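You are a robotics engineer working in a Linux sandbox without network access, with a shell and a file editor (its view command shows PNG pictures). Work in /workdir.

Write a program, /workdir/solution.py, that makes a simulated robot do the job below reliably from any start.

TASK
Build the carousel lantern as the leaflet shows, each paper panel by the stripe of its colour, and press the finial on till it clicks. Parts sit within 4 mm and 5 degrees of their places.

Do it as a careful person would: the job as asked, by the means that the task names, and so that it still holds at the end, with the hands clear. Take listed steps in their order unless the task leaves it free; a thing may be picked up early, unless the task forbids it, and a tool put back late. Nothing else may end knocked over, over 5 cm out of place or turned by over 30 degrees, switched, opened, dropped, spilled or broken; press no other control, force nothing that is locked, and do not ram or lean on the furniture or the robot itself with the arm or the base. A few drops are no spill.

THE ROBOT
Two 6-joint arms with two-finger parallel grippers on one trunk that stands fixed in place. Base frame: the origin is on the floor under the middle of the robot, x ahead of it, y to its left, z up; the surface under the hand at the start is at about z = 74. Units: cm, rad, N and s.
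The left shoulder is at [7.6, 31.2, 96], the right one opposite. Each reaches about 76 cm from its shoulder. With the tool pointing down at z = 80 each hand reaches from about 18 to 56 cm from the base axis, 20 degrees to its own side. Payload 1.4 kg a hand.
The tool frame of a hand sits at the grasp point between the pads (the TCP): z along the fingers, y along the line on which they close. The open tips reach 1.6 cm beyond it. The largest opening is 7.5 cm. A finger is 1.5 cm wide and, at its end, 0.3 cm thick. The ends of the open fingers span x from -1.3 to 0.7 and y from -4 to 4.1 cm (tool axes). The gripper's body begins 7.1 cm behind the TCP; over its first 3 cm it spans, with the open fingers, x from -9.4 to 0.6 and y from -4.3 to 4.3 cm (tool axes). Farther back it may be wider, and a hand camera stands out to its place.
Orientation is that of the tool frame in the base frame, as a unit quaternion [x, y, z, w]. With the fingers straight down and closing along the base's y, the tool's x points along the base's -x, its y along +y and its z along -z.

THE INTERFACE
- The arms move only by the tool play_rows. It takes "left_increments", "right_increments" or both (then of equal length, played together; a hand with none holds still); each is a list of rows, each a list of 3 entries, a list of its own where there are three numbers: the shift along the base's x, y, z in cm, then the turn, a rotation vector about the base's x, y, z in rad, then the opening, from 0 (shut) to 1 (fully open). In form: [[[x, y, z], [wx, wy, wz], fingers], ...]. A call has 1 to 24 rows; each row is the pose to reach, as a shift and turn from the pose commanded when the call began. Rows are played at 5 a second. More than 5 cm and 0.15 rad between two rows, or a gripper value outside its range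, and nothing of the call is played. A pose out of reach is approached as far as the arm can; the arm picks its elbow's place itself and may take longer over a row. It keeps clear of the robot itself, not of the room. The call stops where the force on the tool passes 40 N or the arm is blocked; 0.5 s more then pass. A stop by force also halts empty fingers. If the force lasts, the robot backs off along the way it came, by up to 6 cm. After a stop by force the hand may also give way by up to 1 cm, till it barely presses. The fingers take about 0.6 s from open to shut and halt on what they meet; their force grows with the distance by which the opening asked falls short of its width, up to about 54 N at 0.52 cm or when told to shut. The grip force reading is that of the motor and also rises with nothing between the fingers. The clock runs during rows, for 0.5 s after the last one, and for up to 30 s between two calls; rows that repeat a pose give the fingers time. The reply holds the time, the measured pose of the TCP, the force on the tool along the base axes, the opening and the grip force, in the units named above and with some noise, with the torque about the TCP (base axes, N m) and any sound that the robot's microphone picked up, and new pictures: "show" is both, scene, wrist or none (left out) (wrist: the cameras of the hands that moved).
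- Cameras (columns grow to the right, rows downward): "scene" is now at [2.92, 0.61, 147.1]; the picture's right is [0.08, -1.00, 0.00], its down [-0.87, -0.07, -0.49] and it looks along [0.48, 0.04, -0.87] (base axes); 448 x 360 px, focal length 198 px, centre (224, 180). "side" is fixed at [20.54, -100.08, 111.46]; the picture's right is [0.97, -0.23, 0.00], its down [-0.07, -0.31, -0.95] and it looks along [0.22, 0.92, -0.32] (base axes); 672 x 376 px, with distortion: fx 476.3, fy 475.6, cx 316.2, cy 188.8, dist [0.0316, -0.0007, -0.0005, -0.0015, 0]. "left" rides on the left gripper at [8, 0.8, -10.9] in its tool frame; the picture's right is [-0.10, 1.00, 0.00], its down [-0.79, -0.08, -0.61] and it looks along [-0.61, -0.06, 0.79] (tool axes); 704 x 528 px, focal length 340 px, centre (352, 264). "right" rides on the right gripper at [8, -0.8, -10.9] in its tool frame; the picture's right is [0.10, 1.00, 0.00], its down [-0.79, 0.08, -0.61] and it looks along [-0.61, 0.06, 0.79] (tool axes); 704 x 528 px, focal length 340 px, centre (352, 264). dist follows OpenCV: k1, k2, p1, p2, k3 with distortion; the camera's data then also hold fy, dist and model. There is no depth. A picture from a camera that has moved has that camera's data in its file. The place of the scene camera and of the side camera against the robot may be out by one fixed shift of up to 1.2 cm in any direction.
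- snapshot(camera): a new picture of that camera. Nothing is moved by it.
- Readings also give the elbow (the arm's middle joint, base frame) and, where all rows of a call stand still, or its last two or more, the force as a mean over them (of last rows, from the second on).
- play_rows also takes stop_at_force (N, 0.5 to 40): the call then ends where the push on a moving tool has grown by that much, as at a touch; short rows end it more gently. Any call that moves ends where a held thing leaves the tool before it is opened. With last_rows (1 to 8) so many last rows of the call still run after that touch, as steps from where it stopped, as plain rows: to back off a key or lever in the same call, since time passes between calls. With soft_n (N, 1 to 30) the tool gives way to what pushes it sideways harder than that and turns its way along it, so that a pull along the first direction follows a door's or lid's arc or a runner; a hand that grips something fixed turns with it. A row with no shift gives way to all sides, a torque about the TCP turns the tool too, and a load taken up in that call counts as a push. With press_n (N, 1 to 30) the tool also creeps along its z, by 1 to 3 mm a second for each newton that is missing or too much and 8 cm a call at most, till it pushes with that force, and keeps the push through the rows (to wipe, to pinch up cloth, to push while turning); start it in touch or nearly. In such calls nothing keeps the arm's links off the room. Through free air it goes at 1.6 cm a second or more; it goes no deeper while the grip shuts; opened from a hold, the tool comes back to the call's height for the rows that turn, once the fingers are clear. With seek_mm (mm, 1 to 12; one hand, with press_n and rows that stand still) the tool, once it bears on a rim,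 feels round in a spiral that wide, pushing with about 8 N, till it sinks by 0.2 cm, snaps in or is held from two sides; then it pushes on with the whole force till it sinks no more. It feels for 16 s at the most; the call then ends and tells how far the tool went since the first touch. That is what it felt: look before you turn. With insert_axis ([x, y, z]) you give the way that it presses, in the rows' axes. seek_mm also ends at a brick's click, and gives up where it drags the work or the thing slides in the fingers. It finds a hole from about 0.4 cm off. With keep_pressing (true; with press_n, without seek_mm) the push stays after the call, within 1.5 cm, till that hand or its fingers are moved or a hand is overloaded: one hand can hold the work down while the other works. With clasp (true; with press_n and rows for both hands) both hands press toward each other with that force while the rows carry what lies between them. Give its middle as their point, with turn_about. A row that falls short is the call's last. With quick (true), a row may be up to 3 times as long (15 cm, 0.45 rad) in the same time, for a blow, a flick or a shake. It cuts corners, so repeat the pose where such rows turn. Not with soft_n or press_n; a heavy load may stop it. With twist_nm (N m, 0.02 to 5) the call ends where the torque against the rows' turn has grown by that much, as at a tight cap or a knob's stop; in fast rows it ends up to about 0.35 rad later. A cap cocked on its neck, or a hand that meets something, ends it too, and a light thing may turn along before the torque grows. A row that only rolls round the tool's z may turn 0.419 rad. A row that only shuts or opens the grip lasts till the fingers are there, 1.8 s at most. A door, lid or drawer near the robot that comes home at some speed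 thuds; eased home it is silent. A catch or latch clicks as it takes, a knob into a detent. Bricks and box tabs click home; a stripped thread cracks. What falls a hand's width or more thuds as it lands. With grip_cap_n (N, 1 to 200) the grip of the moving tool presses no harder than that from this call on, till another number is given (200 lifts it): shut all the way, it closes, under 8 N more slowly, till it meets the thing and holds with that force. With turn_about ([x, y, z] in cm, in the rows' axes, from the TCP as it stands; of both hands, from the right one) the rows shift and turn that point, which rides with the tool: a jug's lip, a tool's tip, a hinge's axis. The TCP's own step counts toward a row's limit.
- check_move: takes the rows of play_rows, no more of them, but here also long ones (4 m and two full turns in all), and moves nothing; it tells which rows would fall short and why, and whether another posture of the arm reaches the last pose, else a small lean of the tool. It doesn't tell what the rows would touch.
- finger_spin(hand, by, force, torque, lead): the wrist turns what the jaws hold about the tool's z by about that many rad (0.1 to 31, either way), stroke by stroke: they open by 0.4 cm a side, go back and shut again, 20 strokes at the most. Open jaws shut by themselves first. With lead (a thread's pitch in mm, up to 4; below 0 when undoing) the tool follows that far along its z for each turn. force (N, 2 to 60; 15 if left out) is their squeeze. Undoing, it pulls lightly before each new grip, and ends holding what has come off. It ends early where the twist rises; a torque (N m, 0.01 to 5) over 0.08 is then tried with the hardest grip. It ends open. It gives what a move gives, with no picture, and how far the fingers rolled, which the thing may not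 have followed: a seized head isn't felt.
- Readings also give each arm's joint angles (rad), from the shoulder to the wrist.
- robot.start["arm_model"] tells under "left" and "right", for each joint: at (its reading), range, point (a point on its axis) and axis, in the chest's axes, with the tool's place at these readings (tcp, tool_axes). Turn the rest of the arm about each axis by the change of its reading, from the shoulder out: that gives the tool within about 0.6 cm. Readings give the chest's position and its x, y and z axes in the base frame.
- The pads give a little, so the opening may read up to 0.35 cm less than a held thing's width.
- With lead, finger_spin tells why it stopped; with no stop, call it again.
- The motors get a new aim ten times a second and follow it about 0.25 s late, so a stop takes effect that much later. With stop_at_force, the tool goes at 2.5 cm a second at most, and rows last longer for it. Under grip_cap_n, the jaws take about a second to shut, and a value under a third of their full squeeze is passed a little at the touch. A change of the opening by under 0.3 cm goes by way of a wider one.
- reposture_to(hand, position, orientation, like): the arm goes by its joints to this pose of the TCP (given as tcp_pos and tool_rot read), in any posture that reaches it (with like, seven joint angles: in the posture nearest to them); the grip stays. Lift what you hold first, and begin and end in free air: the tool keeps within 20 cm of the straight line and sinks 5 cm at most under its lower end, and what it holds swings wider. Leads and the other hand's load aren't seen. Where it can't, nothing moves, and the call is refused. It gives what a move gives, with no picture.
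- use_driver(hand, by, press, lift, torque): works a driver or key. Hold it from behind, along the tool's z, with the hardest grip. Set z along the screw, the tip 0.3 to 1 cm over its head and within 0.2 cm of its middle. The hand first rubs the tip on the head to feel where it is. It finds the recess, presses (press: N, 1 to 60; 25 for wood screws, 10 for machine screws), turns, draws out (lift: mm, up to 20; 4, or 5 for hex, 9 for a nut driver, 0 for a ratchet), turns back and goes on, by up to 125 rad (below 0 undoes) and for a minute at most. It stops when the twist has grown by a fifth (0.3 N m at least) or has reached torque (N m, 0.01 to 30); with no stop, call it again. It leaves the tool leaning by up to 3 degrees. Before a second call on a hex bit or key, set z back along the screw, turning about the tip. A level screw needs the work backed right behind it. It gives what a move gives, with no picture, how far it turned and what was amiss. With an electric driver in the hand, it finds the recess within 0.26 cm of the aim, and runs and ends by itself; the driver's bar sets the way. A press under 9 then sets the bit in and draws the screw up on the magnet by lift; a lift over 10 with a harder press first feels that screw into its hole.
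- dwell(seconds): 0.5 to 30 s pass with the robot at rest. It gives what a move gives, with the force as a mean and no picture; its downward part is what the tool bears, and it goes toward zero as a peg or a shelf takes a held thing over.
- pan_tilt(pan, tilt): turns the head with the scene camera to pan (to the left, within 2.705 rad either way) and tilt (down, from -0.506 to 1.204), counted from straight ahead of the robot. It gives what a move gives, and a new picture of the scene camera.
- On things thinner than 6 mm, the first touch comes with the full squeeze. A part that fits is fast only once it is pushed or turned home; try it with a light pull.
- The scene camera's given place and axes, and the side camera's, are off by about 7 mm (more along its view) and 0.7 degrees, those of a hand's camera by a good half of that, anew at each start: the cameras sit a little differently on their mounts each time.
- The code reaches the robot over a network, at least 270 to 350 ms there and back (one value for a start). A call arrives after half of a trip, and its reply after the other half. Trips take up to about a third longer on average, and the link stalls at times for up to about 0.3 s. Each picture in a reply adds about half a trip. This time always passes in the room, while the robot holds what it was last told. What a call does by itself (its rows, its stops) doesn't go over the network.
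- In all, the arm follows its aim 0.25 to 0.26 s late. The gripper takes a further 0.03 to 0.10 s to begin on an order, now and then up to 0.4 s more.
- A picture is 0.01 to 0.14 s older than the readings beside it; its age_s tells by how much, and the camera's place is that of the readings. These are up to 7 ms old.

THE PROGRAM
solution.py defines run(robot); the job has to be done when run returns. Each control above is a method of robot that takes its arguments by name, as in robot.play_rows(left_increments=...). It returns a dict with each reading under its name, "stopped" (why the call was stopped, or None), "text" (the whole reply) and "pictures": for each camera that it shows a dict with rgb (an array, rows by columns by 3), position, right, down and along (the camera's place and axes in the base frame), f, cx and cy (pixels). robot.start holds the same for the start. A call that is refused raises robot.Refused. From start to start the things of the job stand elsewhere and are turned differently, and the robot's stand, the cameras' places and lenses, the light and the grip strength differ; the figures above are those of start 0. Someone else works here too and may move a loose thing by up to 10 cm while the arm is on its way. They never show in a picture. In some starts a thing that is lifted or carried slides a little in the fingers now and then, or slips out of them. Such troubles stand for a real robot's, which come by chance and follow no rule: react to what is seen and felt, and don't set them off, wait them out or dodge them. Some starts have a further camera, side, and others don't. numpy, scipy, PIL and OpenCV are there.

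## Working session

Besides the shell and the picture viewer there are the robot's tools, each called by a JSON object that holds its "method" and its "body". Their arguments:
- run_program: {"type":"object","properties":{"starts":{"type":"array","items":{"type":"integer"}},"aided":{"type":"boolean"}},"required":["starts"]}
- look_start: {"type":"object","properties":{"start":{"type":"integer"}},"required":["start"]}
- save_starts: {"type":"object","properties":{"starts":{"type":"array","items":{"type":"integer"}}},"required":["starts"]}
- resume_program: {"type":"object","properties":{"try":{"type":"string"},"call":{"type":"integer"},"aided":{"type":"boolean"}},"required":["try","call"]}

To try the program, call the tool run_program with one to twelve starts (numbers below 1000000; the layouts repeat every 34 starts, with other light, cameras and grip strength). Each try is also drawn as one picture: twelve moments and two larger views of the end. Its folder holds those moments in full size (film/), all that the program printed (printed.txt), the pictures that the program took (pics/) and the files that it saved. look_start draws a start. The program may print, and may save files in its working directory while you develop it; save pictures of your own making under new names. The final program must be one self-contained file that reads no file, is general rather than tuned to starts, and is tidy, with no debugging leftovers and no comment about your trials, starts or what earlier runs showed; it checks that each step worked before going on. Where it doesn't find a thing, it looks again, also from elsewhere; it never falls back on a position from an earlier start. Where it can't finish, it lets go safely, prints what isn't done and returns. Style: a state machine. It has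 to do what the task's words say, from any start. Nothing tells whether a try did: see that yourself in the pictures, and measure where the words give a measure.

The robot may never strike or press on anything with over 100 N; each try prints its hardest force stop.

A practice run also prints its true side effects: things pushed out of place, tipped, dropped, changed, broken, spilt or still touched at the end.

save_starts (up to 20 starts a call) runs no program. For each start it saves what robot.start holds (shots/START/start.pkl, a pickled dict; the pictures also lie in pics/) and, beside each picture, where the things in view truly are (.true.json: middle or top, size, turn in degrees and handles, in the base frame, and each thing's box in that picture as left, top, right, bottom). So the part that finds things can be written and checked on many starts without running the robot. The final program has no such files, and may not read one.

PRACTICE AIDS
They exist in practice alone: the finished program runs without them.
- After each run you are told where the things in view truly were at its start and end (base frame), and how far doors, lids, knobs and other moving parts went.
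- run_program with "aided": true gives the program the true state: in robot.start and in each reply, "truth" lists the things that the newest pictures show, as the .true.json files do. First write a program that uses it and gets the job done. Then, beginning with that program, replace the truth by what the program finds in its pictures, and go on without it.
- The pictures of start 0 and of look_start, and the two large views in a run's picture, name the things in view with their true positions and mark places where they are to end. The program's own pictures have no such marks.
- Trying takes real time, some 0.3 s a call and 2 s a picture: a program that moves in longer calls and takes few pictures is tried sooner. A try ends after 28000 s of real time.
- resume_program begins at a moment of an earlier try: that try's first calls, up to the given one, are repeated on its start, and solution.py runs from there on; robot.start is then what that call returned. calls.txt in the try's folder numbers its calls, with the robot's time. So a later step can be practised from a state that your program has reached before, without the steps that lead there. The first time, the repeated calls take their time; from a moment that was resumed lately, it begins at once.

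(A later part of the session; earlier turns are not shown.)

View /workdir/v/a.png

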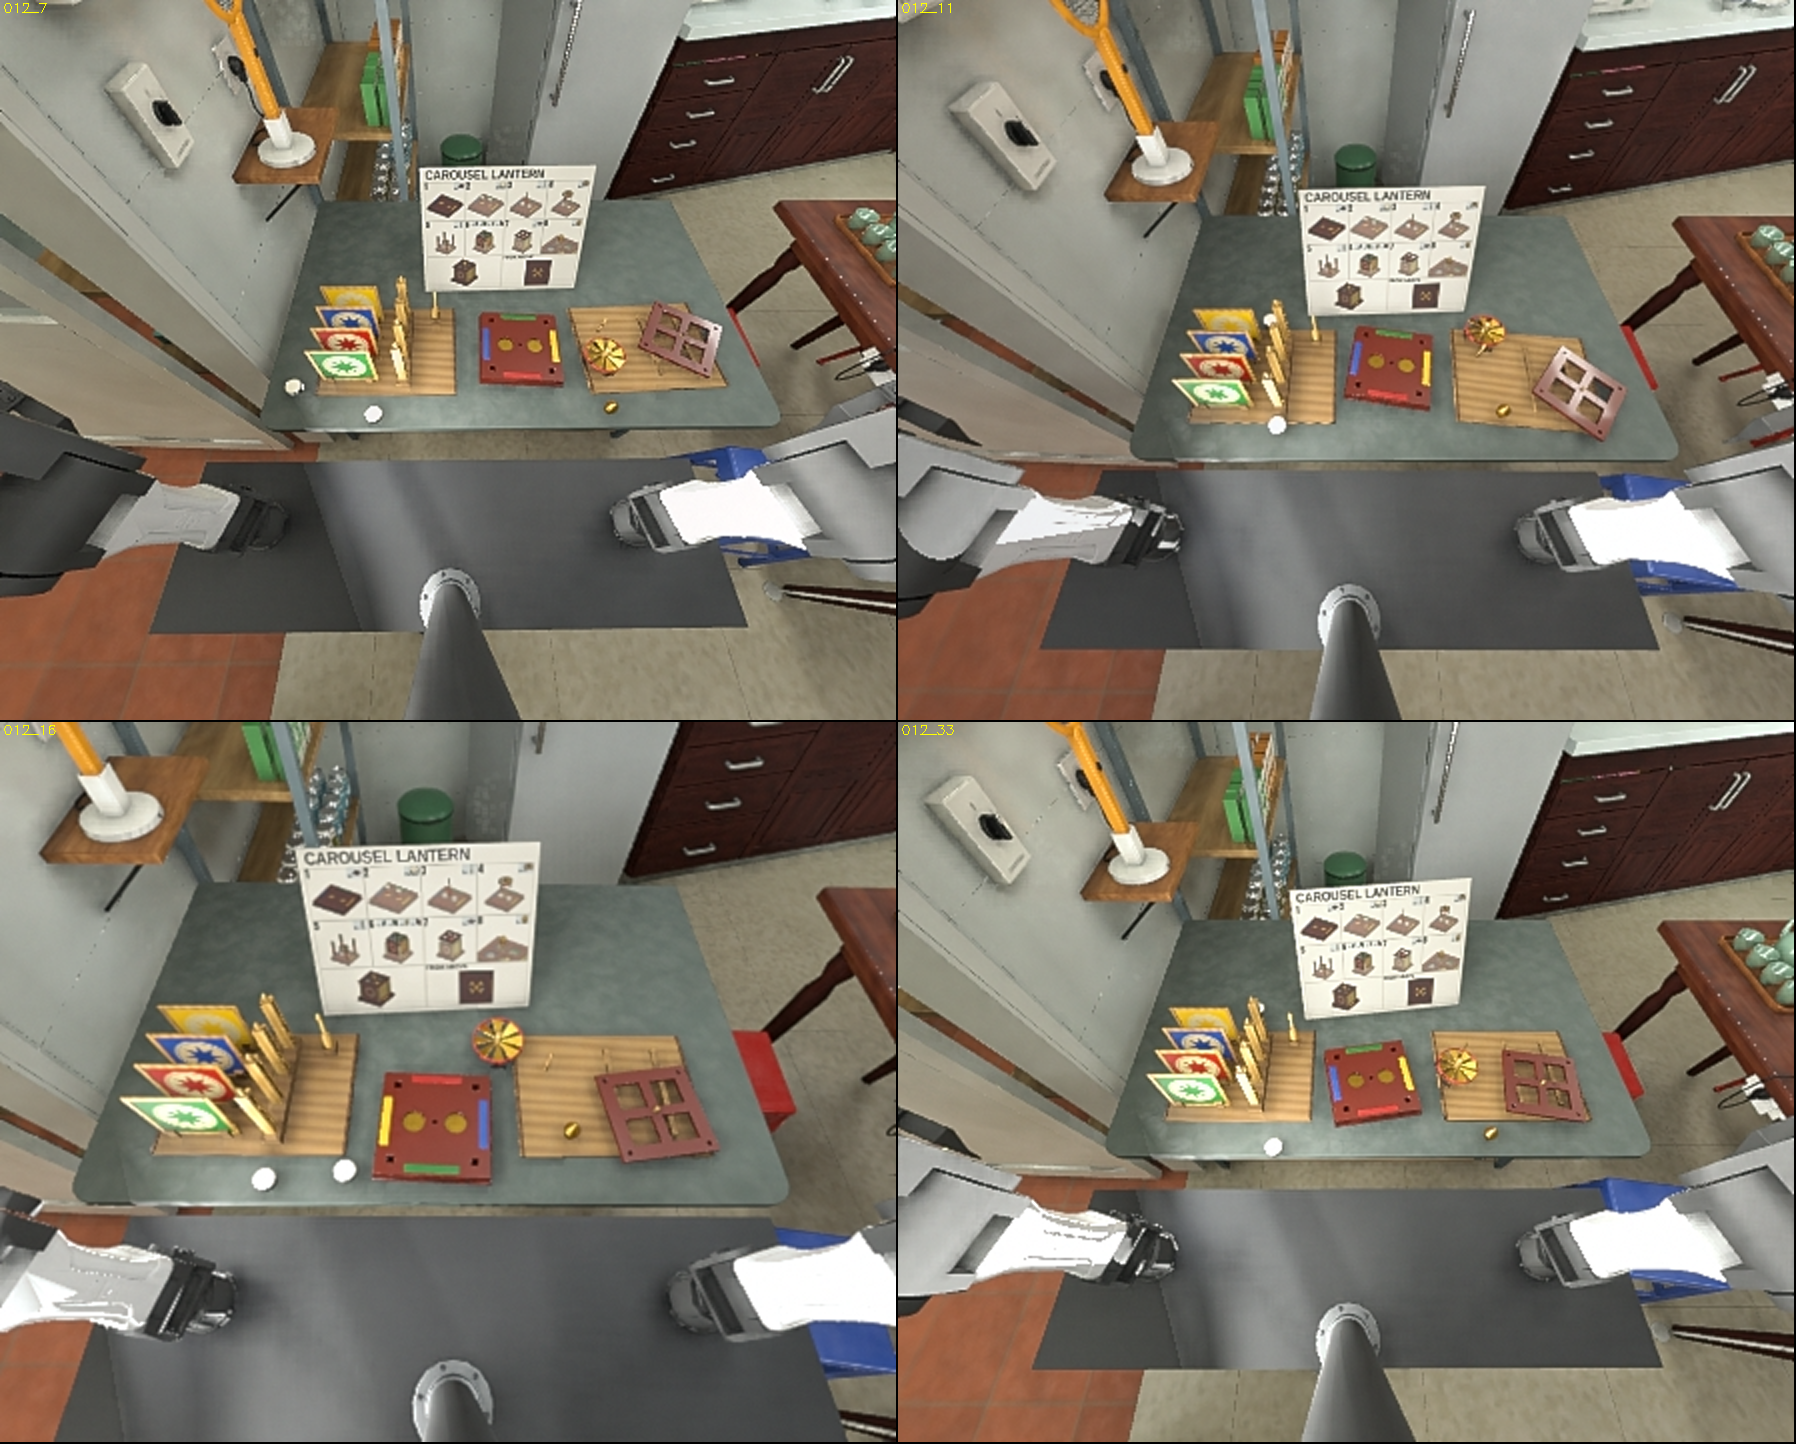

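```bash
cd /workdir && ls && wc -l src/*.py && cat mk.sh && cat src/geom.py src/kin.py src/shapes.py
```

```text
__pycache__
an10.py
an5.pkl
an5.py
an6.py
an7.py
an8.py
an9.py
arm1.pkl
ba.py
cams9.pkl
cams9b.pkl
chk.py
dev.py
dry.py
fitarm.py
fitarm2.py
fitarm3.py
fitbase.py
gridv.py
kin0.py
log.txt
mk.sh
mos.py
off.py
ortho.py
pics
plot.py
reach1.py
res.py
runs
shots
solution.py
src
start0
t1.py
t10.py
t11.py
t12.py
t13.py
t14.py
t15.py
t16.py
t17.py
t2.py
t3.py
t4.py
t5.py
t6.py
t7.py
t8.py
t9.py
tri0.py
tt.py
v
viz.py
   331 src/arm.py
    37 src/debug.py
    17 src/ex1.py
    31 src/ex2.py
    22 src/ex3.py
    15 src/ex4.py
    18 src/ex5.py
    67 src/ex6.py
    76 src/ex7.py
    38 src/ex8.py
   103 src/ex9.py
    49 src/explore_lib.py
   122 src/geom.py
    94 src/kin.py
   295 src/parts.py
   185 src/plan.py
   319 src/shapes.py
   193 src/skills.py
    18 src/truth.py
   265 src/vision.py
   140 src/world.py
  2435 total
#!/bin/sh
cd /workdir; cat src/geom.py src/kin.py src/shapes.py src/world.py src/vision.py src/arm.py src/plan.py src/parts.py src/skills.py $(for m in "$@"; do echo src/$m.py; done) > solution.py; python -m py_compile solution.py
import itertools
import math

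import cv2
import numpy as np
from scipy.spatial import cKDTree
from scipy.spatial.distance import cdist
from scipy.spatial.transform import Rotation

UP = np.array([0.0, 0.0, 1.0])
TABLE_Z = 74.0
QUARTER = math.pi / 2
DEGREE = math.pi / 180
RANDOM = np.random.default_rng(1)


# ---------------------------------------------------------------- poses

def rot(vector):
    return cv2.Rodrigues(np.asarray(vector, float))[0]


def rotvec(R):
    axis = 0.5 * np.array([R[2, 1] - R[1, 2], R[0, 2] - R[2, 0], R[1, 0] - R[0, 1]])
    sine, cosine = math.sqrt(axis @ axis), 0.5 * (R[0, 0] + R[1, 1] + R[2, 2] - 1.0)
    if cosine < -0.9:
        return Rotation.from_matrix(R).as_rotvec()
    return axis * (math.atan2(sine, cosine) / sine if sine > 1e-9 else 1.0)


def rot_x(turn):
    return rot([turn, 0.0, 0.0])


def rot_y(turn):
    return rot([0.0, turn, 0.0])


def rot_z(turn):
    return rot([0.0, 0.0, turn])


def pose(position=(0, 0, 0), turn=None):
    out = np.eye(4)
    out[:3, 3] = position
    if turn is not None:
        out[:3, :3] = turn
    return out


def inv(T):
    return pose(-T[:3, :3].T @ T[:3, 3], T[:3, :3].T)


def apply(T, points):
    return np.asarray(points, float) @ T[:3, :3].T + T[:3, 3]


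def shifted(T, shift):
    return pose(T[:3, 3] + np.asarray(shift, float), T[:3, :3])


def hat(v):
    return np.array([[0.0, -v[2], v[1]], [v[2], 0.0, -v[0]], [-v[1], v[0], 0.0]])


def sweep(turn):
    W = hat(turn)
    return np.eye(3) + W / 2 + W @ W / 6


def screw(twist):
    """The pose that a small twist (shift, turn) leads to."""
    return pose(sweep(twist[3:]) @ twist[:3], rot(twist[3:]))


def unscrew(T):
    turn = rotvec(T[:3, :3])
    return np.concatenate([np.linalg.solve(sweep(turn), T[:3, 3]), turn])


def adjoint(T):
    out = np.zeros((6, 6))
    out[:3, :3] = out[3:, 3:] = T[:3, :3]
    out[:3, 3:] = hat(T[:3, 3]) @ T[:3, :3]
    return out


def between(A, B, share):
    """The pose so far along the straight way from A to B."""
    return pose(A[:3, 3] + share * (B[:3, 3] - A[:3, 3]),
                rot(share * rotvec(B[:3, :3] @ A[:3, :3].T)) @ A[:3, :3])


def distance(A, B):
    return float(np.linalg.norm(A[:3, 3] - B[:3, 3]))


def angle(A, B):
    return float(np.linalg.norm(rotvec(B[:3, :3] @ A[:3, :3].T)))


def unit(v):
    v = np.asarray(v, float)
    return v / max(np.linalg.norm(v), 1e-12)


def wrap(turn, period=2 * math.pi):
    return (turn + period / 2) % period - period / 2


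def yaw_of(T):
    return math.atan2(T[1, 0] - T[0, 1], T[0, 0] + T[1, 1])


def tilt_of(T):
    return math.acos(min(1.0, max(-1.0, T[2, 2])))


def down(yaw=0.0, pitch=0.0, roll=0.0):
    """Tool axes with the fingers down; pitch leans them away from the camera's side."""
    return rot_z(yaw) @ rot_y(-pitch) @ rot_x(roll) @ np.diag([-1.0, 1.0, -1.0])


# ---------------------------------------------------------------- arm kinematics
# Joints, alike for both arms: heading, shoulder, elbow, wrist pitch, wrist swing, roll.

HANDS = ("left", "right")
SIDE = {"left": 1.0, "right": -1.0}
UPPER_ARM, FOREARM, FOREARM_BEND = 26.4, math.hypot(24.5, 6.0), math.atan2(6.0, 24.5)
WRIST_LINK = 7.395
TCP_FROM_WRIST = np.array([4.4, 0.0, 16.63])
JOINT_LOW = np.array([-2.5, -1.535, 0.24, -1.535, -1.535, -2.059])
JOINT_HIGH = np.array([2.5, 2.059, 3.054, 1.535, 1.535, 2.059])
FLIP = np.diag([-1.0, 1.0, -1.0])


def other(hand):
    return "left" if hand == "right" else "right"


def shoulder(hand):
    return np.array([6.0, 30.0 * SIDE[hand], 96.0])


def joints_from_reading(hand, angles):
    s = SIDE[hand]
    return np.array([-s * angles[0], angles[1], angles[3], angles[4],
                     s * (angles[5] - math.pi / 2), s * angles[6]])


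def chain(hand, q):
    """The tool's pose, and a point on and the direction of each joint's axis."""
    ch, sh = math.cos(q[0]), math.sin(q[0])
    ahead, across = np.array([ch, sh, 0.0]), np.array([-sh, ch, 0.0])
    p0 = shoulder(hand)
    p1 = p0 + 2.0 * ahead
    p2 = p1 + UPPER_ARM * (math.sin(q[1]) * ahead + math.cos(q[1]) * UP)
    a = q[1] + q[2] - FOREARM_BEND
    p3 = p2 + FOREARM * (math.sin(a) * ahead + math.cos(a) * UP)
    a = q[1] + q[2] + q[3] - math.pi
    swing_axis = math.cos(a) * ahead - math.sin(a) * UP
    link = math.sin(a) * ahead + math.cos(a) * UP
    p4 = p3 - WRIST_LINK * link
    c, s = math.cos(q[4]), math.sin(q[4])
    side, back = c * across + s * link, c * link - s * across
    c, s = math.cos(q[5]), math.sin(q[5])
    R = np.array([-c * swing_axis - s * side, c * side - s * swing_axis, -back]).T
    return (pose(p4 + R @ TCP_FROM_WRIST, R), np.array([p0, p1, p2, p3, p4, p4]),
            np.array([UP, across, across, across, swing_axis, back]))


def forward(hand, q):
    return chain(hand, q)[0]


def jacobian(hand, q):
    T, points, axes = chain(hand, q)
    return np.vstack([np.cross(axes, T[:3, 3] - points).T, axes.T])


def inverse(hand, T):
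    """The elbow-up joints for a tool pose, or None beyond the arm's length."""
    R = T[:3, :3]
    w = T[:3, 3] - R @ TCP_FROM_WRIST - shoulder(hand)
    heading = math.atan2(w[1], w[0])
    ch, sh = math.cos(heading), math.sin(heading)
    M = np.array([[ch, sh, 0.0], [-sh, ch, 0.0], [0.0, 0.0, 1.0]]) @ R @ FLIP
    pitch = math.atan2(M[0, 2], M[2, 2])
    swing = -math.asin(min(1.0, max(-1.0, M[1, 2])))
    roll = math.atan2(M[1, 0], M[1, 1])
    r = math.hypot(w[0], w[1]) - 2.0 + WRIST_LINK * math.sin(pitch)
    z = w[2] + WRIST_LINK * math.cos(pitch)
    c = (r * r + z * z - UPPER_ARM ** 2 - FOREARM ** 2) / (2 * UPPER_ARM * FOREARM)
    if abs(c) >= 1.0:
        return None
    bend = math.acos(c)
    lift = math.atan2(r, z) - math.atan2(FOREARM * math.sin(bend), UPPER_ARM + FOREARM * c)
    elbow = bend + FOREARM_BEND
    return np.array([heading, lift, elbow, wrap(pitch + math.pi - lift - elbow), swing, roll])


def joint_margin(q):
    """How far (rad) the nearest joint is from its end; negative when out of reach."""
    if q is None:
        return -1.0
    room = np.minimum(q - JOINT_LOW, JOINT_HIGH - q)
    room[2] = min(0.5 * (q[2] - JOINT_LOW[2] - 0.15), JOINT_HIGH[2] - q[2])
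    return float(room.min())


def camera_mount(hand):
    """The nominal pose of a hand's camera in its tool frame."""
    s = SIDE[hand]
    R = np.array([[-0.0975 * s, 0.9952, 0.0], [-0.7871, -0.077 * s, -0.612], [-0.6091, -0.0597 * s, 0.7908]]).T
    return pose([8.0, 0.78 * s, -10.9], Rotation.from_matrix(R).as_matrix())


# ---------------------------------------------------------------- what the things look like

# Hue and its half width (degrees), then the ranges of saturation and of brightness.
TONES = {
    "any": (0, 360, 0.0, 1.0, 0.0, 1.0),
    "lacquer": (3, 16, 0.33, 1.0, 0.10, 0.70),
    "red": (358, 13, 0.45, 1.0, 0.52, 1.0),
    "green": (132, 28, 0.33, 1.0, 0.20, 1.0),
    "blue": (222, 18, 0.42, 1.0, 0.25, 1.0),
    "yellow": (49, 9, 0.58, 1.0, 0.55, 1.0),
    "gold": (45, 11, 0.62, 1.0, 0.18, 1.0),
    "bamboo": (41, 14, 0.16, 0.72, 0.25, 1.0),
    "white": (0, 360, 0.0, 0.14, 0.88, 1.0),
    "paper": (0, 360, 0.0, 0.16, 0.58, 1.0),
    "slate": (165, 50, 0.05, 0.33, 0.15, 0.62),
}
TONE_NAMES = list(TONES)
TONE_TABLE = np.array(list(TONES.values()), np.float32)
EDGE_STEP, FINE_STEP = 0.22, 0.14


class Shape:
    """Solids that block and hide, edges to measure, and coloured spots to search by."""

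    def __init__(self):
        self.turn = np.eye(3)
        self.solids, self.lines, self.rounds, self.spots = [], [], [], []

    def quarters(self):
        """What is added in the loop over this is repeated on all four sides."""
        for k in range(4):
            self.turn = rot_z(k * QUARTER).round()
            yield k
        self.turn = np.eye(3)

    def box(self, low, high, is_round=False):
        low, high = np.array(low, float), np.array(high, float)
        self.solids.append([*self.turn @ (low + high) / 2, *abs(self.turn @ (high - low)) / 2, is_round])

    def drum(self, radius, bottom, top, at=(0, 0)):
        self.box((at[0] - radius, at[1] - radius, bottom), (at[0] + radius, at[1] + radius, top), True)

    def edge(self, points, tangents, inward, tone):
        columns = [np.broadcast_to(v, points.shape) @ self.turn.T for v in (points, tangents, inward)]
        marks = np.tile([TONE_NAMES.index(tone), len(self.lines)], (len(points), 1))
        self.lines.append(np.hstack(columns + [marks]))

    def line(self, a, b, inward, tone):
        a, b = np.array(a, float), np.array(b, float)
        count = max(1, min(40, int((np.linalg.norm(b - a) - 0.2) / EDGE_STEP)))
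        shares = (np.arange(count)[:, None] + 1.0) / (count + 1.0)
        self.edge(a + shares * (b - a), (b - a) / (count + 1.0), np.array(inward, float), tone)

    def ring(self, radius, z, tone, at=(0, 0), inward=1.0, rise=0.0):
        count = max(10, min(72, int(2 * math.pi * radius / EDGE_STEP)))
        turns = np.arange(count) * 2 * math.pi / count
        out = np.stack([np.cos(turns), np.sin(turns), 0 * turns], 1)
        self.edge(radius * out + [*at, z], np.cross(UP, out) * 2 * math.pi * radius / count,
                  rise * UP - inward * out, tone)

    def outline(self, corners, tone, inward=1.0):
        corners = np.array(corners, float)
        for a, b in zip(corners, np.roll(corners, -1, 0)):
            self.line(a, b, inward * unit(corners.mean(0) - (a + b) / 2), tone)

    def square(self, x0, x1, y0, y1, z, tone, inward=1.0):
        self.outline([(x0, y0, z), (x1, y0, z), (x1, y1, z), (x0, y1, z)], tone, inward)

    def block(self, low, high, tone):
        self.box(low, high)
        ends = np.array([low, high], float)
        for axis in range(3):
            for i, j in itertools.product((0, 1), repeat=2):
                a = ends[np.roll([0, i, j], axis), [0, 1, 2]]
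                b = ends[np.roll([1, i, j], axis), [0, 1, 2]]
                self.line(a, b, np.sign(ends.mean(0) - (a + b) / 2), tone)

    def turned(self, profile, tone, at=(0, 0)):
        """A round piece, by the (radius, z) corners of its profile from below."""
        self.rounds.append((np.array(profile, float), TONE_NAMES.index(tone), np.array([*at, 0.0])))
        for (r0, z0), (r1, z1) in zip(profile, profile[1:]):
            if z1 > z0:
                self.drum(min(r0, r1), z0, z1, at)

    def patch(self, xs, ys, zs, tone, weight=1.0):
        points = np.array(list(itertools.product(xs, ys, zs)), float) @ self.turn.T
        self.spots += [[*p, TONE_NAMES.index(tone), weight] for p in points]

    def halo(self, radius, z, tone, weight=1.0, count=10):
        for turn in np.arange(count) * 2 * math.pi / count:
            self.patch([radius * math.cos(turn)], [radius * math.sin(turn)], [z], tone, weight)

    def done(self):
        self.solids = np.array(self.solids, float)
        self.spots = np.array(self.spots, float).reshape(-1, 5)
        self.lines = np.vstack(self.lines) if self.lines else np.zeros((0, 11))
        return self

    def edges(self, eye):
        """Rows of point, tangent, inward, tone and edge number, with the round pieces' outlines."""
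        rows = [self.lines]
        number = self.lines[-1, 10] if len(self.lines) else 0
        for profile, tone, at in self.rounds:
            for side in (-1, 1):
                number += 1
                for part in silhouette(profile, eye - at, side):
                    rows.append(np.hstack([part[:, :3] + at, part[:, 3:], np.tile([tone, number], (len(part), 1))]))
        return np.vstack(rows)


def silhouette(profile, eye, side):
    """The lines and arcs where one side of a round piece turns away from the eye: point, tangent, inward."""
    bearing, apart = math.atan2(eye[1], eye[0]), max(math.hypot(eye[0], eye[1]), 1e-6)
    rise = np.diff(profile, axis=0)
    cosines = (profile[:-1, 0] + rise[:, 0] * (eye[2] - profile[:-1, 1]) / np.maximum(rise[:, 1], 1e-9)) / apart
    limits = np.arccos(np.clip(cosines, -1.0, 1.0))
    normals = rise[:, ::-1] * [1.0, -1.0] / np.linalg.norm(rise, axis=1)[:, None]
    for k, (radius, z) in enumerate(profile[:-1]):
        if abs(cosines[k]) < 0.95:
            out = rot_z(bearing + side * limits[k])[:, 0]
            count = max(1, int(np.linalg.norm(rise[k]) / FINE_STEP))
            step = (rise[k, 0] * out + rise[k, 1] * UP) / count
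            points = radius * out + z * UP + (np.arange(count)[:, None] + 0.5) * step
            yield np.hstack([points, np.tile([*step, *-out], (count, 1))])
        count = int(abs(limits[k] - limits[k - 1]) * radius / FINE_STEP + 0.5)
        if k > 0 and count and normals[k] @ rise[k - 1] > 0:
            step = (limits[k] - limits[k - 1]) / count
            turns = bearing + side * (limits[k - 1] + (np.arange(count) + 0.5) * step)
            out = np.stack([np.cos(turns), np.sin(turns), 0 * turns], 1)
            normal = normals[k] + normals[k - 1]
            yield np.hstack([radius * out + z * UP, np.cross(UP, out) * radius * step,
                             -normal[0] * out - normal[1] * UP])


STRIPES = ("green", "blue", "red", "yellow")      # round the base, from its +x side to the left
RACK_ORDER = ("green", "red", "blue", "yellow")
RACK_SLOTS = (-8.7, -2.9, 2.9, 8.7)
BASE_TOP = 76.8
BOARD_TOP = 74.8
SOCKET = 7.0
WELL = 3.6
WELL_DEPTH = 0.6
POST_HEIGHT = 13.0
TENON = 2.0
SPINDLE_HEIGHT = 9.1
PANEL_HALF, PANEL_HEIGHT = 6.55, 12.8
FRAME_THICKNESS = 0.8
BAR_Y, PANEL_Y = -4.0, 8.5
SPINDLE_AT, PEG_AT, PEG_HEIGHT = (8.7, -11.5), (4.5, 10.5), 5.8


def base_shape():
    s = Shape()
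    s.box((-9.6, -9.6, -2.8), (9.6, 9.6, 0))
    s.box((-10, -10, -2.8), (10, 10, -2.3))
    for k in s.quarters():
        s.line((9.59, -9.59, 0), (9.59, 9.59, 0), (-1, 0, 0), "lacquer")
        s.square(SOCKET - 0.63, SOCKET + 0.63, SOCKET - 0.63, SOCKET + 0.63, 0, "lacquer", -1)
        s.square(7.7, 9.1, -4.5, 4.5, 0.05, STRIPES[k])
        s.patch([8.4], np.linspace(-3.9, 3.9, 7), [0], STRIPES[k], 1.5)
        s.patch([8.6], [-8.6, -6, 6], [0], "lacquer", 0.7)
        s.patch([6.3], [-4, 0, 4], [0], "lacquer", 0.7)
        s.patch([11.3], [-8, -4, 0, 4, 8], [-2.8], "lacquer", -0.5)
    for y in (-WELL, WELL):
        s.ring(1.9, 0, "lacquer", (0, y), -1)
    s.ring(0.43, 0, "lacquer", (0, 0), -1)
    return s.done()


def board_shape():
    s = Shape()
    s.block((-12.5, -16.5, -0.8), (12.5, 16.5, 0), "bamboo")
    for y in (-16.5, 16.0):
        s.block((-12.5, y, 0), (12.5, y + 0.5, 0.32), "bamboo")
    return s


def rack_shape():
    s = board_shape()
    s.block((-10.7, BAR_Y - 1.6, 0), (10.7, BAR_Y + 1.6, TENON), "bamboo")
    s.block((SPINDLE_AT[0] - 1.2, SPINDLE_AT[1] - 1.2, 0), (SPINDLE_AT[0] + 1.2, SPINDLE_AT[1] + 1.2, TENON), "bamboo")
    s.patch(np.linspace(-11, 11, 6), [-15, -11, -8], [0], "bamboo", 0.5)
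    s.patch([-11.5], [-3, 2, 7, 12, 15], [0], "bamboo", 0.5)
    s.patch([-14], np.linspace(-15, 15, 7), [-0.8], "bamboo", -0.5)
    s.patch(np.linspace(-11, 11, 6), [-18], [-0.8], "bamboo", -0.5)
    for x, y, side in itertools.product(RACK_SLOTS, (PANEL_Y - 4.5, PANEL_Y + 4.5), (-0.56, 0.56)):
        s.block((x + side - 0.25, y - 0.8, 0), (x + side + 0.25, y + 0.8, 2.5), "bamboo")
    return s.done()


def tray_shape():
    s = board_shape()
    for y in (-11.5, -1.5):
        s.block((-9, y - 0.5, 0), (9, y + 0.5, 0.9), "bamboo")
    s.turned([(0.3, 0), (0.3, PEG_HEIGHT), (0, PEG_HEIGHT)], "bamboo", PEG_AT)
    s.patch(np.linspace(-11, 11, 6), np.linspace(-15, 15, 7), [0], "bamboo", 0.5)
    s.patch([-14, 14], np.linspace(-15, 15, 7), [-0.8], "bamboo", -0.7)
    s.patch(np.linspace(-11, 11, 6), [-18, 18], [-0.8], "bamboo", -0.7)
    return s.done()


def post_shape():
    """Grooved on its +x and -y faces; the origin is on the shoulder above the tenon."""
    s = Shape()
    s.block((-0.9, -0.9, 0), (0.9, 0.9, POST_HEIGHT), "bamboo")
    for side in (-1, 1):
        s.line((0.9, 0.25 * side, 0), (0.9, 0.25 * side, POST_HEIGHT), (0, side, 0), "bamboo")
        s.line((0.25 * side, -0.9, 0), (0.25 * side, -0.9, POST_HEIGHT), (side, 0, 0), "bamboo")
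    s.block((-0.6, -0.6, -TENON), (0.6, 0.6, 0), "bamboo")
    s.turned([(0.35, POST_HEIGHT), (0.35, POST_HEIGHT + 0.85), (0.13, POST_HEIGHT + 1.3)], "bamboo")
    s.patch([0], [0], np.linspace(1, 12, 8), "bamboo")
    return s.done()


def panel_shape(colour):
    """It faces along x; the origin is in the middle of its lower edge."""
    s = Shape()
    s.block((-0.17, -PANEL_HALF, 0), (0.17, PANEL_HALF, PANEL_HEIGHT), "bamboo")
    for x in (-0.17, 0.17):
        s.outline([(x, -5.76, 0.82), (x, 5.76, 0.82), (x, 5.76, 12.0), (x, -5.76, 12.0)], colour)
    s.patch([0], [-5.1, -3.9, 3.9, 5.1], [1.4, 2.6, 10.2, 11.4], colour)
    return s.done()


def spindle_shape():
    s = Shape()
    s.turned([(0, -TENON), (0.18, -TENON), (0.4, 0.3 - TENON), (0.4, 0), (0.8, 0), (0.8, 2.95), (0.3, 3.55), (0.3, 8.87),
              (0.17, SPINDLE_HEIGHT), (0, SPINDLE_HEIGHT)], "bamboo")
    s.patch([0], [0], np.linspace(0.5, 8.5, 8), "bamboo")
    return s.done()


def light_shape():
    s = Shape()
    s.turned([(0, 0.08), (1.78, 0.08), (1.78, 1.77)], "any")
    s.ring(1.8, 1.77, "white")
    s.halo(0.5, 1.77, "white", count=4)
    s.halo(1.2, 1.77, "white", count=8)
    s.halo(3.2, 1.0, "white", -1.0, 12)
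    return s.done()


def carousel_shape():
    """The origin is where it bears on the spindle, level with the ring's upper rim."""
    s = Shape()
    s.drum(4.45, -0.5, -0.2)
    s.ring(4.7, 0, "red", rise=-1.0)
    s.ring(4.5, 0, "red", inward=-1.0)
    s.turned([(0, -0.6), (4.7, -0.6), (4.7, 0)], "red")
    s.solids.pop()
    s.turned([(0.7, 0), (0.7, 1.95), (0.47, 2.2), (0, 2.2)], "bamboo")
    s.halo(4.6, -0.1, "red", 1.0, 16)
    s.halo(3.0, -0.2, "gold", 0.7, 16)
    s.halo(6.2, -0.2, "red", -0.4, 12)
    return s.done()


def frame_shape():
    """The origin is in the middle of its underside."""
    s, top = Shape(), FRAME_THICKNESS
    for _ in s.quarters():
        s.box((5.9, -8.4, 0), (8.4, 8.4, top))
        s.box((0, -0.9, 0), (5.9, 0.9, top))
        for z, rise in ((0, 1), (top, -1)):
            s.line((8.4, -8.4, z), (8.4, 8.4, z), (-1, 0, rise), "lacquer")
            s.square(0.9, 5.9, 0.9, 5.9, z, "lacquer", -1)
            s.ring(0.43, z, "lacquer", (SOCKET, SOCKET), -1)
        s.patch([7.2], [-7.8, -5, -2.5, 0, 2.5, 5], [top], "lacquer")
        s.patch([2.2, 4.2], [0], [top], "lacquer")
        s.patch([2.6, 4.2], [2.6, 4.2], [top], "lacquer", -0.7)
        s.patch([10], [-7, -2.5, 2.5, 7], [0.4], "lacquer", -0.7)
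    s.turned([(0.39, top), (0.39, top + 0.85), (0.29, top + 1.0), (0, top + 1.0)], "bamboo")
    return s.done()


def finial_shape():
    s = Shape()
    s.turned([(0, 0), (1.0, 0), (1.0, 1.1), (1.36, 1.6), (1.4, 2.05), (1.34, 2.45), (0.19, 4.0), (0, 4.0)], "gold")
    s.halo(0.7, 2.2, "gold", count=6)
    s.patch([0], [0], [0.6, 1.4, 3.2], "gold")
    s.halo(3.0, 1.6, "gold", -0.7, 12)
    return s.done()


def table_shape():
    """The table, by the middle of its top, with the wall and the shelf at its left end."""
    s = Shape()
    s.box((-40, -60, -10), (40, 60, 0))
    s.box((-33, 60.5, -10), (60, 70, 80))
    s.box((2, 46, 21), (60, 61, 70))
    for side in (-1, 1):
        s.line((40 * side, -54, 0), (40 * side, 54, 0), (-side, 0, 0), "slate")
        s.line((-34, 60 * side, 0), (34, 60 * side, 0), (0, -side, 0), "slate")
        for inset, weight in ((2.0, 1.0), (-2.0, -1.0)):
            s.patch([side * (40 - inset)], np.linspace(-54, 54, 15), [0], "slate", weight)
            s.patch(np.linspace(-34, 34, 15), [side * (60 - inset)], [0], "slate", weight)
    return s.done()


def leaflet_shape():
    """The sheet on its stand, by the middle of its lower edge; its z runs up the sheet."""
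    s = Shape()
    s.box((0, -21, 0), (1, 21, 31))
    s.outline([(0, -21, 0), (0, 21, 0), (0, 21, 31), (0, -21, 31)], "paper")
    for inset, weight in ((1.0, 1.0), (-1.5, -1.0)):
        s.patch([0], np.linspace(-19, 19, 12), [inset, 31 - inset], "paper", weight)
        s.patch([0], [inset - 21, 21 - inset], np.linspace(2, 29, 9), "paper", weight)
    return s.done()


def trunk_shape():
    s = Shape()
    s.box((-9, -46, 80), (16, 46, 86.6))
    s.box((-3, -3, 86), (3, 3, 150))
    for y in (-30, 30):
        s.drum(4.5, 86, 100, (6, y))
    return s.done()
```

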